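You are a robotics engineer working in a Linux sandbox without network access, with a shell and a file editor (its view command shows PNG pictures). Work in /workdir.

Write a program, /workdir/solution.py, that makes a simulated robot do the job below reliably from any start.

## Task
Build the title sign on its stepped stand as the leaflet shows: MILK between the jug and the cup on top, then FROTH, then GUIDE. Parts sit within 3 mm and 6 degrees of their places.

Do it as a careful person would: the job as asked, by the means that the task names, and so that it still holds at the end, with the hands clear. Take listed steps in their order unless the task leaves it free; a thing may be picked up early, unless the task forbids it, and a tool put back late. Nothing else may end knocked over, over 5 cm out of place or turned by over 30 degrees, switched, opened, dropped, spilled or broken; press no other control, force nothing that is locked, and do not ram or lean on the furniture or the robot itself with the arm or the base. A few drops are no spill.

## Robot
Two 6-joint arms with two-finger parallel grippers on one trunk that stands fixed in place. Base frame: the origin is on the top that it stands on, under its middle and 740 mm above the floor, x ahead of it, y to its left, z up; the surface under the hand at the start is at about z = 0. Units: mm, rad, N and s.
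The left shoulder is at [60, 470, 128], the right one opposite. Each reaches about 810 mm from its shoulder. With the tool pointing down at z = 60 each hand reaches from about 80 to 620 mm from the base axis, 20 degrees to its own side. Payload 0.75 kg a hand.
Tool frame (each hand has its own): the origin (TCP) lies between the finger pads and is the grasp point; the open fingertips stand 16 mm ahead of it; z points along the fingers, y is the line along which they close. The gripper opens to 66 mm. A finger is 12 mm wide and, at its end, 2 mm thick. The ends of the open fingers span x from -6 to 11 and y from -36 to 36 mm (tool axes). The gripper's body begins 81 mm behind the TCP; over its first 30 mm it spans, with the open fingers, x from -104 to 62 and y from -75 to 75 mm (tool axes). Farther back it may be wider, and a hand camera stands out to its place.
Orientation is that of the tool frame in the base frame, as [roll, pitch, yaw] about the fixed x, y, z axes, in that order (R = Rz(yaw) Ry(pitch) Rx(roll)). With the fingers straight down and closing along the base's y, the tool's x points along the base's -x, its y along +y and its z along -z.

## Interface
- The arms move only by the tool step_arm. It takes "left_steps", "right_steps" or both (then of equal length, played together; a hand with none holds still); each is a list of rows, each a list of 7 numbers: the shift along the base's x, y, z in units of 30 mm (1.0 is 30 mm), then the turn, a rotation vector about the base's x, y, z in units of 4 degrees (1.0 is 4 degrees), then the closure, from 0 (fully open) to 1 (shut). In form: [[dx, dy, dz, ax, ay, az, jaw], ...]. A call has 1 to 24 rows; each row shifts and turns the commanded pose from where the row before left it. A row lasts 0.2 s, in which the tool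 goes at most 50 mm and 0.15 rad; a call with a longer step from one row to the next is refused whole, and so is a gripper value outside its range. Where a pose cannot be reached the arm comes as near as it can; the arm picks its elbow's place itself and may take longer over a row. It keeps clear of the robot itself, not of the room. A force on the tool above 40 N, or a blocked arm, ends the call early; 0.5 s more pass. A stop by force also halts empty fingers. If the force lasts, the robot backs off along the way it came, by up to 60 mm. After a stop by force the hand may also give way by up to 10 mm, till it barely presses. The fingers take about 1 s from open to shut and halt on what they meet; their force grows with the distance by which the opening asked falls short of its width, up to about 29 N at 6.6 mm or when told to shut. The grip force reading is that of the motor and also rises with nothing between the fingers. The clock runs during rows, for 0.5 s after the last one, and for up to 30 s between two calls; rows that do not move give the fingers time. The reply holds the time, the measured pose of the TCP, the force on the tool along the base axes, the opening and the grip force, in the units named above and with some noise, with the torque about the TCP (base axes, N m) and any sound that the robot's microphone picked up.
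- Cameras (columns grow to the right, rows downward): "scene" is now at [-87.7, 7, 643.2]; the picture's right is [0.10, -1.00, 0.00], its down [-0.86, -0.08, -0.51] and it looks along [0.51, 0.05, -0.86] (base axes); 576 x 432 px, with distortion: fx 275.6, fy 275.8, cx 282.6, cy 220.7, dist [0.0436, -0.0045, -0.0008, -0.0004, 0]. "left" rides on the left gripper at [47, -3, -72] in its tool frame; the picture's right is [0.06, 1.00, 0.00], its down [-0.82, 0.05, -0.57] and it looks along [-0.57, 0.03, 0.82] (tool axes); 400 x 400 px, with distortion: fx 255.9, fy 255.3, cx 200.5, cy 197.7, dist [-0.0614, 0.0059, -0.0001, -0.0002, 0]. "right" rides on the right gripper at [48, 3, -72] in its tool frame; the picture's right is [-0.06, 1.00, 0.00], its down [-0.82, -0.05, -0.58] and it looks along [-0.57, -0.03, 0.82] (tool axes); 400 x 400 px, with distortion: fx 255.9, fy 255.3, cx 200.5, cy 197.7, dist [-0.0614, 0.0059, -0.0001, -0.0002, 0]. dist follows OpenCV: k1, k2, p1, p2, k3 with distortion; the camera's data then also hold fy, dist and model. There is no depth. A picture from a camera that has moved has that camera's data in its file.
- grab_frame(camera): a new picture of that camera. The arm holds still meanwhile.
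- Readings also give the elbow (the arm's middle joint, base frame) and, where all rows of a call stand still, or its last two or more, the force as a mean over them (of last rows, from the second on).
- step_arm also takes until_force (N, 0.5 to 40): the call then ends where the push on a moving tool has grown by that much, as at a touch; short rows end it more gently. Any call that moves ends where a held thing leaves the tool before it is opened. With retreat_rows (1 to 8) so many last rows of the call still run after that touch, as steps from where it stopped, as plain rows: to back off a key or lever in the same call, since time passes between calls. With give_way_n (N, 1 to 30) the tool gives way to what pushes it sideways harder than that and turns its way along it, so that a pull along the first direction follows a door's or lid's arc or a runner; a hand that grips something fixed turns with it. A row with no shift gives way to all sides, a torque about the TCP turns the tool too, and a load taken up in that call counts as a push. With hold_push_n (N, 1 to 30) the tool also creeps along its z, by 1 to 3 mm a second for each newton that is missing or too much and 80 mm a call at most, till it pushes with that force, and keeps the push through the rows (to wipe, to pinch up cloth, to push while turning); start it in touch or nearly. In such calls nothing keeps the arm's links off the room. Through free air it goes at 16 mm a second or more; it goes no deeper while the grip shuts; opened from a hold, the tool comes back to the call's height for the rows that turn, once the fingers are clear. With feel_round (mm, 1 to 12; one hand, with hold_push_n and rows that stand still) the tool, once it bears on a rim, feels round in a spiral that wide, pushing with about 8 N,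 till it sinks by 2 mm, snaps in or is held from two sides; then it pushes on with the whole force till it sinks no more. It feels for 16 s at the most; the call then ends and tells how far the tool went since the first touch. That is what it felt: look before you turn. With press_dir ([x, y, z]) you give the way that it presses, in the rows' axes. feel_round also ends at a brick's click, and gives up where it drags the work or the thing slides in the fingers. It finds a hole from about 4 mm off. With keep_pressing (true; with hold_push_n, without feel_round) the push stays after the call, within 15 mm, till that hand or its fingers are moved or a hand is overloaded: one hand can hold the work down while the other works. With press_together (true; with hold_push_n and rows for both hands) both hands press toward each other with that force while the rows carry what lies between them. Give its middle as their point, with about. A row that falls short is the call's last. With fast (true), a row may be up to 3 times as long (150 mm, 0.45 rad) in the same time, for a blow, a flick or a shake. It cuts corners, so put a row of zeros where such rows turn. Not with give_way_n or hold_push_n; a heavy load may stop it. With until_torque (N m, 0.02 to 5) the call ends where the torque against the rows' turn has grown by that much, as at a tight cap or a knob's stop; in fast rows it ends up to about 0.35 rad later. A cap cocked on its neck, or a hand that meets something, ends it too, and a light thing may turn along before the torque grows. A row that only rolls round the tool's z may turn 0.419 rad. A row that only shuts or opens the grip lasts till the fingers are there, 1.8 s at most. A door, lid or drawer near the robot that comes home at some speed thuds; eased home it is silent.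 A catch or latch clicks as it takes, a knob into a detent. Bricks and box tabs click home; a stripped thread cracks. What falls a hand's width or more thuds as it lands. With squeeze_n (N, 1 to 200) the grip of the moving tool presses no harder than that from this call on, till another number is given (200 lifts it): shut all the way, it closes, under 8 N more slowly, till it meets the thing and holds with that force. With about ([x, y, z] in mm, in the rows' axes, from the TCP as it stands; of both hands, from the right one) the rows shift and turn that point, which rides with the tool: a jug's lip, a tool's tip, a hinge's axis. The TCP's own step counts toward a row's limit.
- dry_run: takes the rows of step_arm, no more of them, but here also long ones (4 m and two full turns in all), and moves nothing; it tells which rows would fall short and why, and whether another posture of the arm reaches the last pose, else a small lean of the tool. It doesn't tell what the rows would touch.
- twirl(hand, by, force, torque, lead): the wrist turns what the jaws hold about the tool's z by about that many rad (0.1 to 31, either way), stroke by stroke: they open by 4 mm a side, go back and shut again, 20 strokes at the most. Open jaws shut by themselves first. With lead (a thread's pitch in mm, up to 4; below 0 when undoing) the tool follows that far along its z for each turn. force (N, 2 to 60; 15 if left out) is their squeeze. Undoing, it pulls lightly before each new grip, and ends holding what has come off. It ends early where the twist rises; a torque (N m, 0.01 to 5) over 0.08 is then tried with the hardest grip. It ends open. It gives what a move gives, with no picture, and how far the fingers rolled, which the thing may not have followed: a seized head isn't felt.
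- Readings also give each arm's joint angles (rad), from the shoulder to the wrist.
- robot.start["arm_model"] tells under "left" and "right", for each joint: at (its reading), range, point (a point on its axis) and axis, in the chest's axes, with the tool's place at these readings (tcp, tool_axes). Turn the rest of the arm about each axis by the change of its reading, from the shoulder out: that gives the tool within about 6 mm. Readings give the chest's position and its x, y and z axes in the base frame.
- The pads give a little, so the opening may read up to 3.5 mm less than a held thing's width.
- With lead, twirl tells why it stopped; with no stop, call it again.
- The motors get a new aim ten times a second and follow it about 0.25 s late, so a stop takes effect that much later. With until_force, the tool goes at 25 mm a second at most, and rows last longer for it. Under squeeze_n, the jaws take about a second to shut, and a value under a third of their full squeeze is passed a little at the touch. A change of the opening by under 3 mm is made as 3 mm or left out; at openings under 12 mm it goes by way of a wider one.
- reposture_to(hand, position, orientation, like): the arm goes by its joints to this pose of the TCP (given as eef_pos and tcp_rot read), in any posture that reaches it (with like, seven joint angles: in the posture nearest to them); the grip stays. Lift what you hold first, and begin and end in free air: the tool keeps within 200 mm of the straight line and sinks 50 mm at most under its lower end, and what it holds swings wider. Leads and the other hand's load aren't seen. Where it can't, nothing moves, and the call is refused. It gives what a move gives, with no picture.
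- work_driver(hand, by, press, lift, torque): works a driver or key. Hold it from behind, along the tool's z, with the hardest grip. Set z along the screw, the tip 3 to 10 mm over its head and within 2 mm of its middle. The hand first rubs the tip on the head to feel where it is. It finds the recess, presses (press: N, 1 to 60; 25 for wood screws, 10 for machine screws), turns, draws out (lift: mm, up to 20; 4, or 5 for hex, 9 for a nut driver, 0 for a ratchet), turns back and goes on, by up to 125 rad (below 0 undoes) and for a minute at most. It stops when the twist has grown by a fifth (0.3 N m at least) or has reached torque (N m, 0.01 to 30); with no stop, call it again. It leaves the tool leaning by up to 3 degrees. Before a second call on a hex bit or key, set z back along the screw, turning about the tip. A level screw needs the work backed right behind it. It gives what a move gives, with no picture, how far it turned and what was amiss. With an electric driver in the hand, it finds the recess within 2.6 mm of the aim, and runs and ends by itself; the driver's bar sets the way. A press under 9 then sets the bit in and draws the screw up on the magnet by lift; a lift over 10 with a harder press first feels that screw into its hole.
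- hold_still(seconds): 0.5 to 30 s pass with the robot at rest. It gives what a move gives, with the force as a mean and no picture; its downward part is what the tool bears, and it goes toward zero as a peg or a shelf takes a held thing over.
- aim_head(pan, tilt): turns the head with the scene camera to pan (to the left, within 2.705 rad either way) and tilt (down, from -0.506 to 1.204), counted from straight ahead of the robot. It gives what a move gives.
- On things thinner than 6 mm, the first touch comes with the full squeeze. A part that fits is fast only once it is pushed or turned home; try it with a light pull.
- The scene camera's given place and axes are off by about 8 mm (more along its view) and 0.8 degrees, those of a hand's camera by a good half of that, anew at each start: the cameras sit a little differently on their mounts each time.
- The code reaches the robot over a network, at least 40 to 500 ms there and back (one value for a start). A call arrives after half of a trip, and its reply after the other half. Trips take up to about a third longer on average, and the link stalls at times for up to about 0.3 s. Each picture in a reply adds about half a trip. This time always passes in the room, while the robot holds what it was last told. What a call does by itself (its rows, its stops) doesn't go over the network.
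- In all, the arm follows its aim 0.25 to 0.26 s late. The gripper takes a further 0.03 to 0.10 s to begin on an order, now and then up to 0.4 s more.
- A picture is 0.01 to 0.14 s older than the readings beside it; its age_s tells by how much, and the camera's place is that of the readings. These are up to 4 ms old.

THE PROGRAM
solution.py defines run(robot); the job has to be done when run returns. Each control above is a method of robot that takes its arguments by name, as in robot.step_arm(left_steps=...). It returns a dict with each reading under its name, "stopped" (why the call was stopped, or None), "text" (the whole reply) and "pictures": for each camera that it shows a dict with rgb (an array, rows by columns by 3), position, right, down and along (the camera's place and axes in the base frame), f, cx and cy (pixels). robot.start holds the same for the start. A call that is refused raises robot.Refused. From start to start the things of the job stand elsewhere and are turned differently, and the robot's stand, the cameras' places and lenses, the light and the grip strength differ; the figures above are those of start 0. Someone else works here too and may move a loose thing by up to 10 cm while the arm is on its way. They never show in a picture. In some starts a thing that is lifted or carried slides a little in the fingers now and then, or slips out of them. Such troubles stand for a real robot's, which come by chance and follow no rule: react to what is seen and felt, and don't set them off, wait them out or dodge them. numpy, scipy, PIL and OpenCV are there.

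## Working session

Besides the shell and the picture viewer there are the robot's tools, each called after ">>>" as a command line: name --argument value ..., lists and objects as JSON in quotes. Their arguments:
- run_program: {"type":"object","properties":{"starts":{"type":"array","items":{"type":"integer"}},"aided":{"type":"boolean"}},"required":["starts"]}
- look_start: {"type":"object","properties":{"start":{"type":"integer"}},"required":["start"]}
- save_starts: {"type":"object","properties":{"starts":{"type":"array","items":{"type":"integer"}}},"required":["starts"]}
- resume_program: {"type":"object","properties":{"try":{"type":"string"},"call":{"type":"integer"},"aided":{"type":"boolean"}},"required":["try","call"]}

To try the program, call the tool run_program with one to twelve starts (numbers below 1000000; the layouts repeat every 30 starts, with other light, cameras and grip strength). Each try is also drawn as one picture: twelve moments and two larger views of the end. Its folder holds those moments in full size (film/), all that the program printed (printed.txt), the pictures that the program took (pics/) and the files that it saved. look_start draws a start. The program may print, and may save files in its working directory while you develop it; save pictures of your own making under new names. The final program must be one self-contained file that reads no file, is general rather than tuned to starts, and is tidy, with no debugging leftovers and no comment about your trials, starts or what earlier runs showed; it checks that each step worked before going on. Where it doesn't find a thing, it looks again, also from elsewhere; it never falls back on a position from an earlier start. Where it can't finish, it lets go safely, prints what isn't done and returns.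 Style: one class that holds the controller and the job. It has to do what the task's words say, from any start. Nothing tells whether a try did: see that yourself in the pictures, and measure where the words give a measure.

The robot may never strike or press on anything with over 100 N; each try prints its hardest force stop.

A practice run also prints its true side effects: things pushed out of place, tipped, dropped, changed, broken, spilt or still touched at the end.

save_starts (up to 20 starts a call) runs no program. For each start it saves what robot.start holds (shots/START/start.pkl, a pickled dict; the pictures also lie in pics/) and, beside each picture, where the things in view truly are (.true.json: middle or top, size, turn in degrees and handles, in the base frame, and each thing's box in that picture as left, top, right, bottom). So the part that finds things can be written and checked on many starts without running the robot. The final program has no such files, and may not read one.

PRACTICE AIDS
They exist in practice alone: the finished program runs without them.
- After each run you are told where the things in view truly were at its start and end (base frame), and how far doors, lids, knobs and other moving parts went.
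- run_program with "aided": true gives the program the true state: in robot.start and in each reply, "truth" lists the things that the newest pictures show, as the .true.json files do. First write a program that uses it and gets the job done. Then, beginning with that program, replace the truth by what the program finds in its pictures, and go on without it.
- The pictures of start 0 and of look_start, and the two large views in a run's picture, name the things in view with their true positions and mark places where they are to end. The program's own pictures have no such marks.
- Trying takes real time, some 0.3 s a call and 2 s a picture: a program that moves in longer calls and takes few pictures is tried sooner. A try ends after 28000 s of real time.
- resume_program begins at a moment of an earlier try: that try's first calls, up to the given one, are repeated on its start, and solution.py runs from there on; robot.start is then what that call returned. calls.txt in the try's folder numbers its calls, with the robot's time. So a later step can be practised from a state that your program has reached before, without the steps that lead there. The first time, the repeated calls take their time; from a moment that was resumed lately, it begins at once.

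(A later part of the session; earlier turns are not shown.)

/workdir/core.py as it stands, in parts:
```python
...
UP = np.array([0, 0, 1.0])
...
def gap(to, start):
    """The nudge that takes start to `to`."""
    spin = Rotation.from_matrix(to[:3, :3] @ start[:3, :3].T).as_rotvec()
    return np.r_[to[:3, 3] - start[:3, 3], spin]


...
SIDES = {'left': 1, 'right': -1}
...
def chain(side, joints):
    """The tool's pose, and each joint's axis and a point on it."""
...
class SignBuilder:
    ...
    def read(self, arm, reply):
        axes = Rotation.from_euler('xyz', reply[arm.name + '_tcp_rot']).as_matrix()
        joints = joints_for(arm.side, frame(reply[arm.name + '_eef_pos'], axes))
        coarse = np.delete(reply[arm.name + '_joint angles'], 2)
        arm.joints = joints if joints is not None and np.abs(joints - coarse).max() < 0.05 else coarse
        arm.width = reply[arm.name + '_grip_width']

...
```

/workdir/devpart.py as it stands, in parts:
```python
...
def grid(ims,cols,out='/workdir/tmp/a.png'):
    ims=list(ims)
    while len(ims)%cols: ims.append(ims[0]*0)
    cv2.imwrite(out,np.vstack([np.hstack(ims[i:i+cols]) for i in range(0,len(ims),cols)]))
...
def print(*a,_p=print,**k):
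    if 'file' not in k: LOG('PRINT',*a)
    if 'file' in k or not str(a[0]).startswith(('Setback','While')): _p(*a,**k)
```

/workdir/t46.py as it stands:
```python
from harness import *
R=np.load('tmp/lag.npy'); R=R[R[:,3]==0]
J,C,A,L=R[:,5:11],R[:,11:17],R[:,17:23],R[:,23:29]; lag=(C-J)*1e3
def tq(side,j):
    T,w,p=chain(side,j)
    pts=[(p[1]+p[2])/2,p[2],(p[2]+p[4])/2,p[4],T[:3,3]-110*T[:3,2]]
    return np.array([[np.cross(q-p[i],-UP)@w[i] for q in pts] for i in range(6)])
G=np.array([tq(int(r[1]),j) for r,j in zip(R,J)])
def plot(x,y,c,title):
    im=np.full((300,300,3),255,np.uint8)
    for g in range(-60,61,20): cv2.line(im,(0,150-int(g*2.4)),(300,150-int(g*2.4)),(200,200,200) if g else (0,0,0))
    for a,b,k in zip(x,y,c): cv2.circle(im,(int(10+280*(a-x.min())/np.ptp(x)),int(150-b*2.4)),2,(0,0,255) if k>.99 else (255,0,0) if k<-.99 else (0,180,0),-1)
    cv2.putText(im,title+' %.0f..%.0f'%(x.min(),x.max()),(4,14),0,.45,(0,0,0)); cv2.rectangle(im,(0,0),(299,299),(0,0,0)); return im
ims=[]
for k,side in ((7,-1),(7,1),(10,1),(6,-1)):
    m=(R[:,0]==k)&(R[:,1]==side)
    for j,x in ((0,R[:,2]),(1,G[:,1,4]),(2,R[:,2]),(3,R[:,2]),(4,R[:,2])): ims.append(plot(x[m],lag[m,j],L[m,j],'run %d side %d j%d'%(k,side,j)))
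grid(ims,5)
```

View /workdir/tmp/a.png

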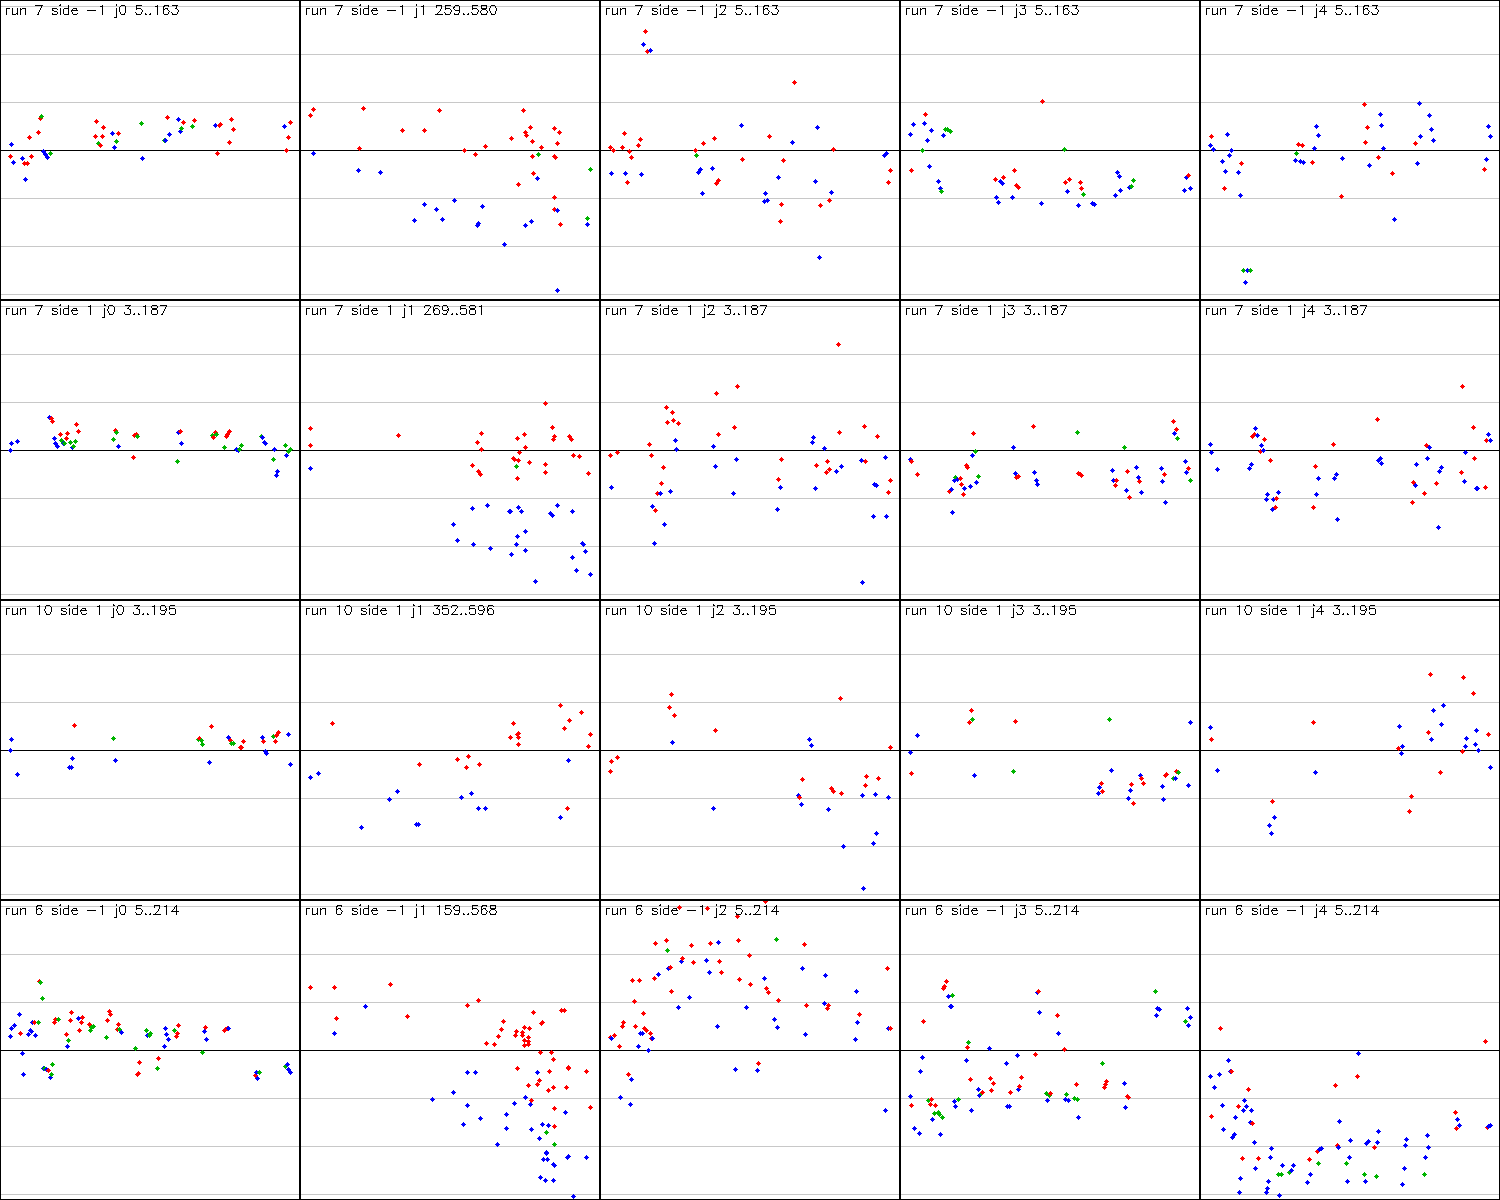

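```bash
cd /workdir; cat >> t46.py <<'E'
ims=[]
for k,side in ((7,-1),(7,1),(10,1),(6,-1)):
    m=(R[:,0]==k)&(R[:,1]==side)
    g=np.array([gap(chain(side,c)[0],chain(side,j)[0]) for c,j in zip(C[m],J[m])])*[3,3,3,1e3,1e3,1e3]
    for j in range(6): ims.append(plot(R[m,2],g[:,j],L[m,1],'run %d side %d %s'%(k,side,'x y z rx ry rz'.split()[j])))
grid(ims,6)
m=(R[:,0]==6)&(R[:,1]==-1)
for r,c,j in list(zip(R[m],C[m],J[m]))[:45]: print(int(r[2]),(gap(chain(-1,c)[0],chain(-1,j)[0])*[1,1,1,1e3,1e3,1e3]).round(),j)
E
python3 t46.py
```

```text
5 [  1.  -1.   3.   2. -22.  -8.] [ 0.82  0.07  1.57 -0.07  1.26  0.29]
6 [  4.   2.  -2.  -6. -28.  -3.] [ 0.62  0.14  1.47  0.16  1.34 -0.72]
8 [  2.   1.  -9. -17.   4.  -8.] [ 0.47 -0.32  2.27 -0.26  0.78  0.57]
12 [  1.   2.  -8. -21.   3.  -1.] [ 0.31  0.03  1.9  -0.03  0.77  0.02]
13 [ 4.  3. -2. -8.  2. -5.] [ 0.51  0.1   1.78 -0.41  0.95  0.93]
14 [ 2.  2. -7. -5.  8. -4.] [ 0.77 -0.74  2.5  -0.43  1.15  1.15]
15 [ 1.  0. -9. 17.  3. -4.] [ 0.46  0.03  2.04 -0.29  1.44  2.63]
19 [  1.   2.  -6.  -4. -20.   4.] [ 1.48  0.68  1.12 -0.03  1.35 -0.25]
20 [  1.   7.  -2.  13. -23.   5.] [ 1.45  0.7   1.12 -0.02  1.31 -0.25]
21 [  1.   6.  18.  45. -25.   3.] [ 1.46  0.69  1.07 -0.02  1.37 -0.26]
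22 [ -0.  -0.   8.  16. -47.   8.] [ 0.93  0.42  1.21 -0.07  1.44 -0.72]
23 [ -0.   2.  -7.  -3. -26.   5.] [ 0.94  0.46  1.43 -0.08  1.18 -0.71]
24 [  2.   1.  -6.  -2. -22.  -7.] [ 0.93  0.49  1.45 -0.07  1.14 -0.71]
26 [  3.   5.  11.  23. -46.  -1.] [ 0.93  0.48  1.39 -0.04  1.23 -0.72]
27 [  0.   2. -10. -12. -25.   3.] [ 0.37 -0.4   2.51 -0.02  1.02 -1.19]
28 [  5.   3.  -6. -14. -30.   3.] [ 0.39 -0.32  2.58 -0.03  0.88 -1.17]
29 [  6.   2.  -3.  -8. -39.   2.] [ 0.38 -0.39  2.53 -0.03  0.99 -1.16]
30 [-0.  2. -6. 21. 13.  9.] [ 0.79  0.41  1.29 -0.12  1.37  2.32]
31 [ 0.  2. -5. 23. 12.  4.] [ 0.75  0.4   1.38 -0.06  1.29  2.26]
32 [ 0.  3. -7. 23. 14.  3.] [ 0.75  0.42  1.41 -0.06  1.25  2.26]
34 [  2.   2.  10.  40. -13.   5.] [ 0.74  0.41  1.33 -0.02  1.36  2.23]
35 [ 3.  2. -8. 18. 13. -0.] [ 1.15  0.6   1.23 -0.1   1.45  2.59]
36 [ 2.  1. -8. 15. 15.  1.] [ 1.14  0.63  1.26 -0.11  1.38  2.6 ]
37 [ 1.  7. 13. 60. -1.  7.] [ 1.15  0.62  1.22 -0.11  1.45  2.59]
38 [  0.   3.  -5.  -6. -25.   3.] [ 0.67  0.64  0.84  0.16  1.53 -0.97]
39 [ -1.   2.  11.  14. -52.   0.] [ 0.69  0.64  0.91  0.13  1.49 -0.97]
41 [  0.   4.  -1.   4. -34.  -4.] [ 0.69  0.63  0.86  0.13  1.54 -0.96]
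47 [ -2.   2.  -7.  28. -17.   2.] [ 1.1   0.72  1.01  0.42  1.7  -2.04]
48 [  1.   4.  10.  60. -32.  -4.] [ 1.08  0.72  1.07  0.44  1.61 -2.12]
49 [ -1.   5.  13.  64. -30.  -4.] [ 1.08  0.71  1.01  0.43  1.67 -2.09]
50 [ -3.   1.  11.  15. -45.  -6.] [ 0.62  0.44  1.17  0.51  1.14 -1.18]
51 [ -1.   3.  -6. -12. -26.  -5.] [ 0.63  0.44  1.22  0.5   1.1  -1.19]
56 [  4.   2.   7.  -2. -60.  -7.] [ 0.31  0.21  1.75  0.34  1.1  -1.44]
57 [ -0.   0.  -1.   6. -34. -12.] [ 0.64  0.49  0.91  0.3   1.42 -1.02]
58 [  0.   3.  -2.   4. -33.  -7.] [ 0.63  0.43  1.11  0.3   1.29 -1.07]
59 [ -2.   3.  -7.  -4. -24.  -1.] [ 0.64  0.44  1.16  0.31  1.23 -1.09]
64 [  3.   2.   5.  -8. -57.  -7.] [ 0.05  0.18  1.85  0.54  1.16 -1.81]
65 [ -4.  -2.  13.  24. -49. -10.] [ 0.69  0.57  0.85  0.45  1.3  -1.02]
66 [ -2.  -1.  12.  16. -49.  -8.] [ 0.68  0.51  1.04  0.46  1.17 -1.09]
67 [ -0.   2.  -7.  -2. -22.  -9.] [ 0.68  0.52  1.09  0.46  1.13 -1.11]
77 [  0.   5.  11.  64. -32.  -5.] [ 1.21  0.57  1.18  0.14  1.47 -1.97]
78 [ -4.  -1.   9.  11. -52.  -1.] [ 0.61  0.43  0.98  0.16  1.5  -1.04]
79 [ -1.   4.  -2.  -2. -33.  -4.] [ 0.61  0.39  1.15  0.15  1.36 -1.07]
80 [ -2.   3.  -7.  -2. -25.   1.] [ 0.62  0.4   1.2   0.16  1.3  -1.08]
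85 [  5.   1.  10. -12. -49. -15.] [ 0.07  0.35  1.71  0.74  0.93 -1.57]
```

View /workdir/tmp/a.png

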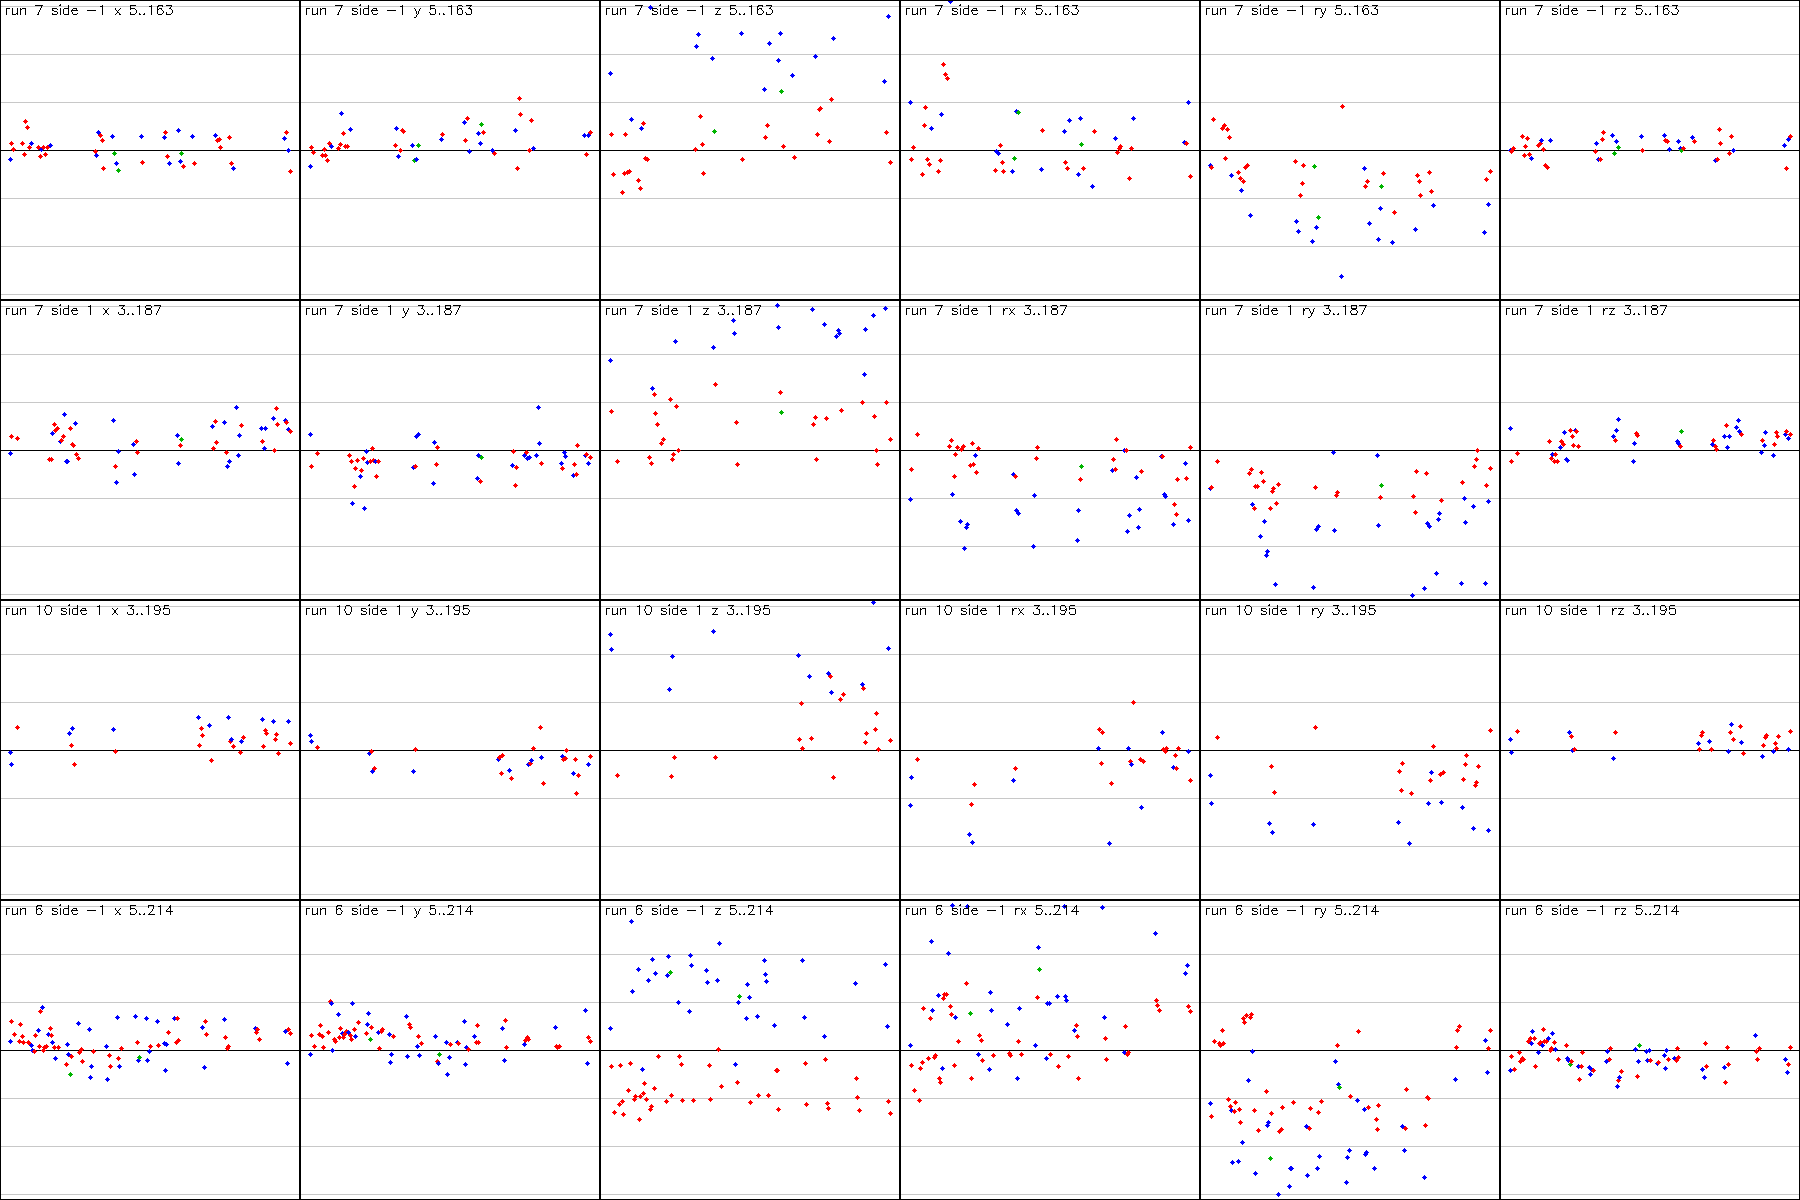

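```bash
cd /workdir; cat > t47.py <<'E'
from harness import *
R=np.load('tmp/lag.npy'); R=R[R[:,3]==0]
def feats(side,j):
    T,w,p=chain(side,j)
    Jac=np.c_[np.cross(w,T[:3,3]-p),w].T
    B=np.eye(6); B[3:,3:]=T[:3,:3]
    pts=[p[2],p[4],T[:3,3]-110*T[:3,2]]
    g=np.array([[np.cross(q-p[i],-UP)@w[i] for q in pts] for i in range(6)])
    return np.linalg.solve(Jac,B),g,Jac
for k in range(12):
  for side in (1,-1):
    r=R[(R[:,0]==k)&(R[:,1]==side)]
    if len(r)<35 or k==8 or k<6 and k!=0: continue
    J,C,L=r[:,5:11],r[:,11:17],r[:,23:29]; lag=(C-J)*1e3
    F=[feats(side,j) for j in J]; M=np.array([f[0] for f in F])*[1e3,1e3,1e3,1,1,1]; g=np.array([f[1] for f in F]); Jac=np.array([f[2] for f in F])
    load=np.c_[0*g[:,0,0],(g[:,1,0]*.3+g[:,1,1]*.25+g[:,1,2]*.45),(g[:,2,1]*.35+g[:,2,2]*.65),g[:,3,2],g[:,4,2],0*g[:,0,0]]
    ok=np.abs(L)>.999
    def model(x): return M@x[:6]+load*np.r_[0,x[6:10],0]/100+L*(x[10:16]+np.abs(load)*np.r_[0,x[16:20],0]/100)
    x=least_squares(lambda x:np.r_[((model(x)-lag)*ok).ravel()/2,x*.02],np.zeros(20),loss='soft_l1').x
    res=(model(x)-lag)*ok
    print(k,side,len(r),'off',x[:6].round(1),'sag',x[6:10].round(1),'band',x[10:16].round(1),x[16:].round(1),'res',np.sqrt((res**2).sum(0)/ok.sum(0)).round(1))
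E
python3 t47.py
```

```text
0 1 37 off [ 1.4 -0.3 -3.5 -8.9 10.6 -0.6] sag [-4.8 -3.3 -9.2 -6.7] band [  1.9   1.9 -18.9   1.5   2.6   2.3] [3.4 9.1 3.3 0.7] res [3.3 3.6 5.3 2.5 4.7 4.1]
0 -1 44 off [-0.  -0.1 -5.5 -1.  17.3  0.8] sag [ -4.9  -2.3 -12.4  -4.6] band [ 2.3  3.3 -4.1  2.3  3.   1.9] [ 2.6  3.8 -5.   5.5] res [2.8 3.5 4.7 2.9 3.8 3.9]
6 -1 82 off [ -0.4   0.5 -10.4  17.2  14.3  -1.8] sag [ -4.9  -3.5 -10.2  -1.4] band [ 1.3  2.9 -1.9  3.6  2.2  2.5] [ 3.3  2.8 -5.6 -1.2] res [2.9 3.4 5.8 3.3 4.6 3.9]
7 1 57 off [-0.3 -0.9 -2.3 -7.8  7.9  1.1] sag [-4.8 -3.  -8.2  2.8] band [ 2.1 -2.3 20.3  1.5  4.9  2.8] [ 4.7 -4.   2.5 -6.9] res [ 2.7  6.2 12.3  3.1  8.   4.2]
7 -1 49 off [-1.1 -0.4 -5.  -1.3 19.5 -2.3] sag [ -5.1  -2.9 -11.3  -4.3] band [0.7 4.7 8.  0.6 3.5 2.4] [ 2.9 -0.7  5.3 -4.3] res [ 3.8  5.5 10.1  2.9  5.8  4.7]
9 1 63 off [ 1.3 -0.8 -4.  -5.8 13.9 -2.5] sag [-4.7 -4.4 -8.8  0.8] band [ 1.   1.6 -7.9  1.   5.2  3.9] [ 4.   5.4  4.4 -1.5] res [ 3.2  7.3 14.5  4.2  8.8  6.2]
9 -1 46 off [-2.  -0.3 -4.5  0.2 15.9  0.9] sag [ -4.2  -4.6 -17.5  -8.5] band [2.2 8.5 1.2 1.8 3.1 2.6] [ 1.7  2.   0.5 -8.9] res [ 3.3  5.8 10.5  3.6  6.5  4.7]
10 -1 79 off [ 1.8  0.7 -9.5 18.4 10.2 -2.8] sag [-4.9 -3.1 -7.3 -3.6] band [ 2.  -2.2 -8.4  2.9  1.7  2.5] [ 4.4  5.2 -2.5  7.5] res [4.1 5.1 7.8 3.4 5.2 4.9]
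11 1 47 off [-1.7  2.1 -4.6 -7.5 13.7 -2.1] sag [ -4.8  -2.5 -13.3  -0.9] band [  1.8  21.8 -23.2   2.3   3.7   2.4] [-1.7  9.8  0.8  3.2] res [ 2.5  7.1 12.5  3.8  7.6  5. ]
11 -1 62 off [-1.3 -0.4 -5.5 -7.  17.5 -1.5] sag [ -4.6  -3.6  -3.6 -13.2] band [  1.4   9.1 -13.2   1.9   5.    2.7] [  1.2   6.9   2.8 -12.9] res [ 3.2  5.7 10.1  3.   5.9  3.8]
```

```bash
cd /workdir; cat > t48.py <<'E'
exec(open('t47.py').read().split('for k in range')[0])
D=[]
for k in range(12):
  for side in (1,-1):
    r=R[(R[:,0]==k)&(R[:,1]==side)]
    if len(r)<30 or k==8: continue
    D.append(r)
r=np.vstack(D); grp=np.concatenate([np.full(len(d),i) for i,d in enumerate(D)])
J,C,A,L=r[:,5:11],r[:,11:17],r[:,17:23],r[:,23:29]; lag=(C-J)*1e3
F=[feats(int(s),j) for s,j in zip(r[:,1],J)]; M=np.array([f[0] for f in F])*[1e3,1e3,1e3,1,1,1]; g=np.array([f[1] for f in F]); Jac=np.array([f[2] for f in F])
load=g[:,:,2]*[0,1,1,1,1,0]/100
ok=(np.abs(L)>.999)
def model(x):
    off=x[15:].reshape(-1,6)[grp]
    return np.einsum('nij,nj->ni',M,off)+load*np.r_[0,x[:4],0]+L*(x[4:10]+np.abs(load)*np.r_[0,x[10:14],0])+np.r_[0,x[14],0,0,0,0]*g[:,1:2,0]/100
from scipy.sparse import lil_matrix
x=least_squares(lambda x:np.r_[((model(x)-lag)*ok).ravel()/2,x*.02],np.zeros(15+6*len(D)),loss='soft_l1').x
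print('sag',x[:4],x[14],'band',x[4:10],x[10:14])
res=model(x)-lag; print('res',np.sqrt(((res*ok)**2).sum(0)/ok.sum(0)))
cart=np.einsum('nij,nj->ni',Jac,res/1e3)[:,:3]; now=np.einsum('nij,nj->ni',Jac,A-J)[:,:3]
far=np.r_[True,np.abs(np.diff(J,axis=0)).sum(1)>.8]
for name,m in (('far',far),('near',~far)):
    print(name,m.sum(),'model',np.percentile(np.abs(cart[m]),(50,90,99),0).round(1).tolist(),'now',np.percentile(np.abs(now[m]),(50,90,99),0).round(1).tolist())
for i,d in enumerate(D):
    m=grp==i; h=np.array_split(np.flatnonzero(m),3); print(d[0,:2],x[15+6*i:21+6*i].round(1),[cart[a].mean(0).round(1).tolist() for a in h])
E
python3 t48.py
```

```text
sag [-3.47 -2.95 -9.11 -4.64] -1.3031510776925668 band [1.57 1.37 0.09 2.   3.43 2.64] [ 2.79  2.46  0.93 -0.07]
res [3.24 5.33 8.99 3.38 6.05 4.58]
far 537 model [[0.8, 0.8, 0.8], [2.2, 1.9, 2.6], [3.8, 3.6, 7.0]] now [[1.5, 1.4, 2.9], [5.3, 5.2, 8.6], [11.2, 8.9, 13.6]]
near 403 model [[0.8, 0.7, 0.9], [2.1, 1.7, 2.9], [3.6, 3.1, 7.2]] now [[0.9, 0.9, 1.5], [2.1, 2.6, 4.3], [5.2, 5.4, 12.3]]
[0. 1.] [ 1.6 -0.4 -3.4 -8.9 10.4 -0.8] [[0.3, -0.0, 0.4], [0.4, -0.4, 0.1], [0.7, 1.1, -0.3]]
[ 0. -1.] [-0.1 -0.2 -5.8 -1.  17.5  0.7] [[0.7, -0.1, -1.0], [-0.1, -0.1, 0.5], [0.3, -0.6, 1.4]]
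[ 1. -1.] [-0.5  0.8 -4.4  3.  16.5  0. ] [[1.0, 0.3, 0.6], [0.7, -0.5, 0.6], [-0.1, -0.5, 0.1]]
[2. 1.] [-0.9 -0.4 -3.3 -8.1 11.5  3.5] [[-1.2, 0.3, -0.1], [0.1, -0.6, 0.4], [0.1, -0.6, -0.3]]
[ 2. -1.] [-0.8 -0.3 -6.1  0.5 15.6 -3.5] [[0.4, -0.3, -1.1], [0.1, 0.2, 0.8], [-0.5, -0.1, 0.5]]
[3. 1.] [  0.5  -0.9  -5.3 -16.1  11.6  -0.6] [[-0.0, -0.5, 1.0], [0.1, 0.1, 0.5], [0.1, 0.4, -0.3]]
[ 3. -1.] [-0.5  0.8 -4.3  0.6 15.5 -1.5] [[0.1, -0.2, -0.4], [0.2, -0.1, -0.3], [-0.2, -0.9, 0.0]]
[ 4. -1.] [ 1.   1.5 -8.8 19.  10.1 -0.9] [[0.3, -0.3, -0.1], [0.7, -0.0, -0.2], [-0.5, -0.1, -0.1]]
[5. 1.] [-0.2 -0.8 -4.4 -2.5 17.   0.1] [[0.3, -0.3, 0.3], [0.2, 0.3, 0.0], [0.4, 0.5, -0.2]]
[ 5. -1.] [ 0.2  1.  -4.7  1.  14.3  1.1] [[0.4, 0.2, 0.0], [0.2, -0.3, 0.2], [0.5, 0.1, 0.0]]
[ 6. -1.] [ -0.3   0.6 -10.2  17.1  14.3  -2.1] [[-0.3, -0.5, -0.9], [0.6, 0.3, -0.5], [-0.4, 0.8, 0.2]]
[7. 1.] [-0.4 -0.9 -2.2 -7.5  8.2  1.5] [[-0.5, -0.2, -0.1], [0.0, -0.7, 0.9], [-1.1, -0.9, 1.0]]
[ 7. -1.] [-1.1 -0.5 -4.8 -1.4 19.2 -2.3] [[-0.3, 0.2, 0.2], [0.3, -0.6, 0.2], [0.1, -0.7, -0.7]]
[9. 1.] [ 1.7 -1.2 -3.7 -6.1 13.2 -2.2] [[0.7, 0.1, -0.3], [-0.9, -0.6, -0.3], [-0.8, 0.4, -1.0]]
[ 9. -1.] [-1.4  0.2 -4.5  0.1 15.1  1. ] [[-0.6, -0.0, 0.2], [0.5, 0.1, -1.1], [-0.1, -1.1, -0.5]]
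[10.  1.] [ 0.6 -0.1 -4.5 -1.1 16.6 -3.9] [[0.8, 0.1, 0.2], [0.1, -0.3, 0.5], [0.2, 0.4, -0.9]]
[10. -1.] [ 1.8  0.7 -9.5 18.6 10.4 -2.9] [[0.3, 0.0, -1.1], [-0.8, 0.4, -0.0], [-0.4, 0.6, 0.9]]
[11.  1.] [-1.8  2.  -4.7 -7.1 13.2 -2.4] [[-1.1, 1.2, 0.1], [0.5, -0.2, 0.5], [0.2, -0.8, 1.6]]
[11. -1.] [-1.1 -0.2 -5.7 -6.9 17.7 -1.6] [[-0.4, -0.2, -0.1], [0.0, -0.2, 1.4], [0.5, -0.2, -0.1]]
```

```bash
cd /workdir; grep -h -c "fell short" runs/01[68]_*/log.txt runs/020_*/log.txt | sort | uniq -c; sed -i 's/+np.r_\[0,x\[14\],0,0,0,0\]\*g\[:,1:2,0\]\/100//' t48.py; cat >> t48.py <<'E'
for n in (3,6,13,8):
    st=pickle.load(open('shots/%d/start.pkl'%n,'rb'))
    for name,side in SIDES.items():
        j=np.delete(st[name+'_joint angles'],2); m,gg,Jc=feats(side,j); sag=gg[:,2]*np.r_[0,x[:4],0]/1e5
        T=chain(side,j)[0]; d=Jc@sag; print(n,name,(-d[:3]).round(1),(-T[:3,:3].T@d[3:]*1e3).round(1))
E
python3 t48.py | grep -v '^\[[0-5]\. \|^\[ [0-5]\.'| cut -c1-150
```

```text
     26 0
      1 2
sag [-3.98 -2.88 -9.27 -4.76] 9.650715440463187e-19 band [1.55 2.02 0.09 1.99 3.44 2.65] [ 2.65  2.46  0.97 -0.33]
res [3.24 5.36 8.99 3.39 6.05 4.58]
far 537 model [[0.8, 0.7, 0.8], [2.2, 1.9, 2.7], [3.9, 3.5, 7.1]] now [[1.5, 1.4, 2.9], [5.3, 5.2, 8.6], [11.2, 8.9, 13.6]]
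near 403 model [[0.8, 0.7, 0.9], [2.1, 1.7, 3.0], [3.6, 3.1, 7.3]] now [[0.9, 0.9, 1.5], [2.1, 2.6, 4.3], [5.2, 5.4, 12.3]]
[ 6. -1.] [ -0.2   0.6 -10.3  17.1  14.4  -2. ] [[-0.2, -0.5, -0.9], [0.6, 0.3, -0.6], [-0.4, 0.7, 0.2]]
[7. 1.] [-0.3 -1.  -2.2 -7.5  8.3  1.5] [[-0.6, -0.2, -0.2], [-0.0, -0.7, 0.9], [-1.1, -0.9, 0.8]]
[ 7. -1.] [-1.1 -0.4 -4.9 -1.4 19.3 -2.3] [[-0.3, 0.2, 0.2], [0.3, -0.5, 0.1], [0.1, -0.7, -0.8]]
[9. 1.] [ 1.8 -1.2 -3.8 -6.2 13.2 -2.3] [[0.8, 0.1, -0.4], [-0.9, -0.6, -0.3], [-0.8, 0.4, -1.0]]
[ 9. -1.] [-1.3  0.2 -4.6  0.3 15.2  1. ] [[-0.6, -0.1, 0.2], [0.6, 0.1, -1.2], [-0.0, -1.1, -0.6]]
[10.  1.] [ 0.6 -0.1 -4.5 -1.2 16.6 -3.9] [[0.8, 0.1, 0.2], [0.1, -0.3, 0.4], [0.3, 0.4, -0.9]]
[10. -1.] [ 1.9  0.7 -9.5 18.6 10.5 -2.9] [[0.4, -0.0, -1.0], [-0.8, 0.4, -0.1], [-0.4, 0.6, 0.9]]
[11.  1.] [-1.8  2.  -4.7 -7.1 13.3 -2.4] [[-1.1, 1.2, 0.0], [0.5, -0.1, 0.5], [0.2, -0.8, 1.5]]
[11. -1.] [-1.1 -0.2 -5.8 -6.8 17.8 -1.6] [[-0.3, -0.2, -0.1], [0.1, -0.2, 1.3], [0.6, -0.3, -0.1]]
3 left [ 1.2 -0.6 -4.7] [-8.1 16.   0. ]
3 right [-0.9  0.  -7. ] [-0.1 21.9 -0. ]
6 left [ 1.3 -0.9 -4.6] [-10.3  14.5  -0. ]
6 right [-0.9  0.  -7. ] [ 0.  21.9 -0. ]
13 left [ 0.1 -0.1 -7.4] [-14.   17.6  -0. ]
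13 right [  0.8   1.1 -11.7] [22.2 16.3  0. ]
8 left [ 0.1 -0.  -7.1] [-6.3 21.1  0. ]
8 right [  0.7   1.4 -12.1] [24.7 12.9 -0. ]
```

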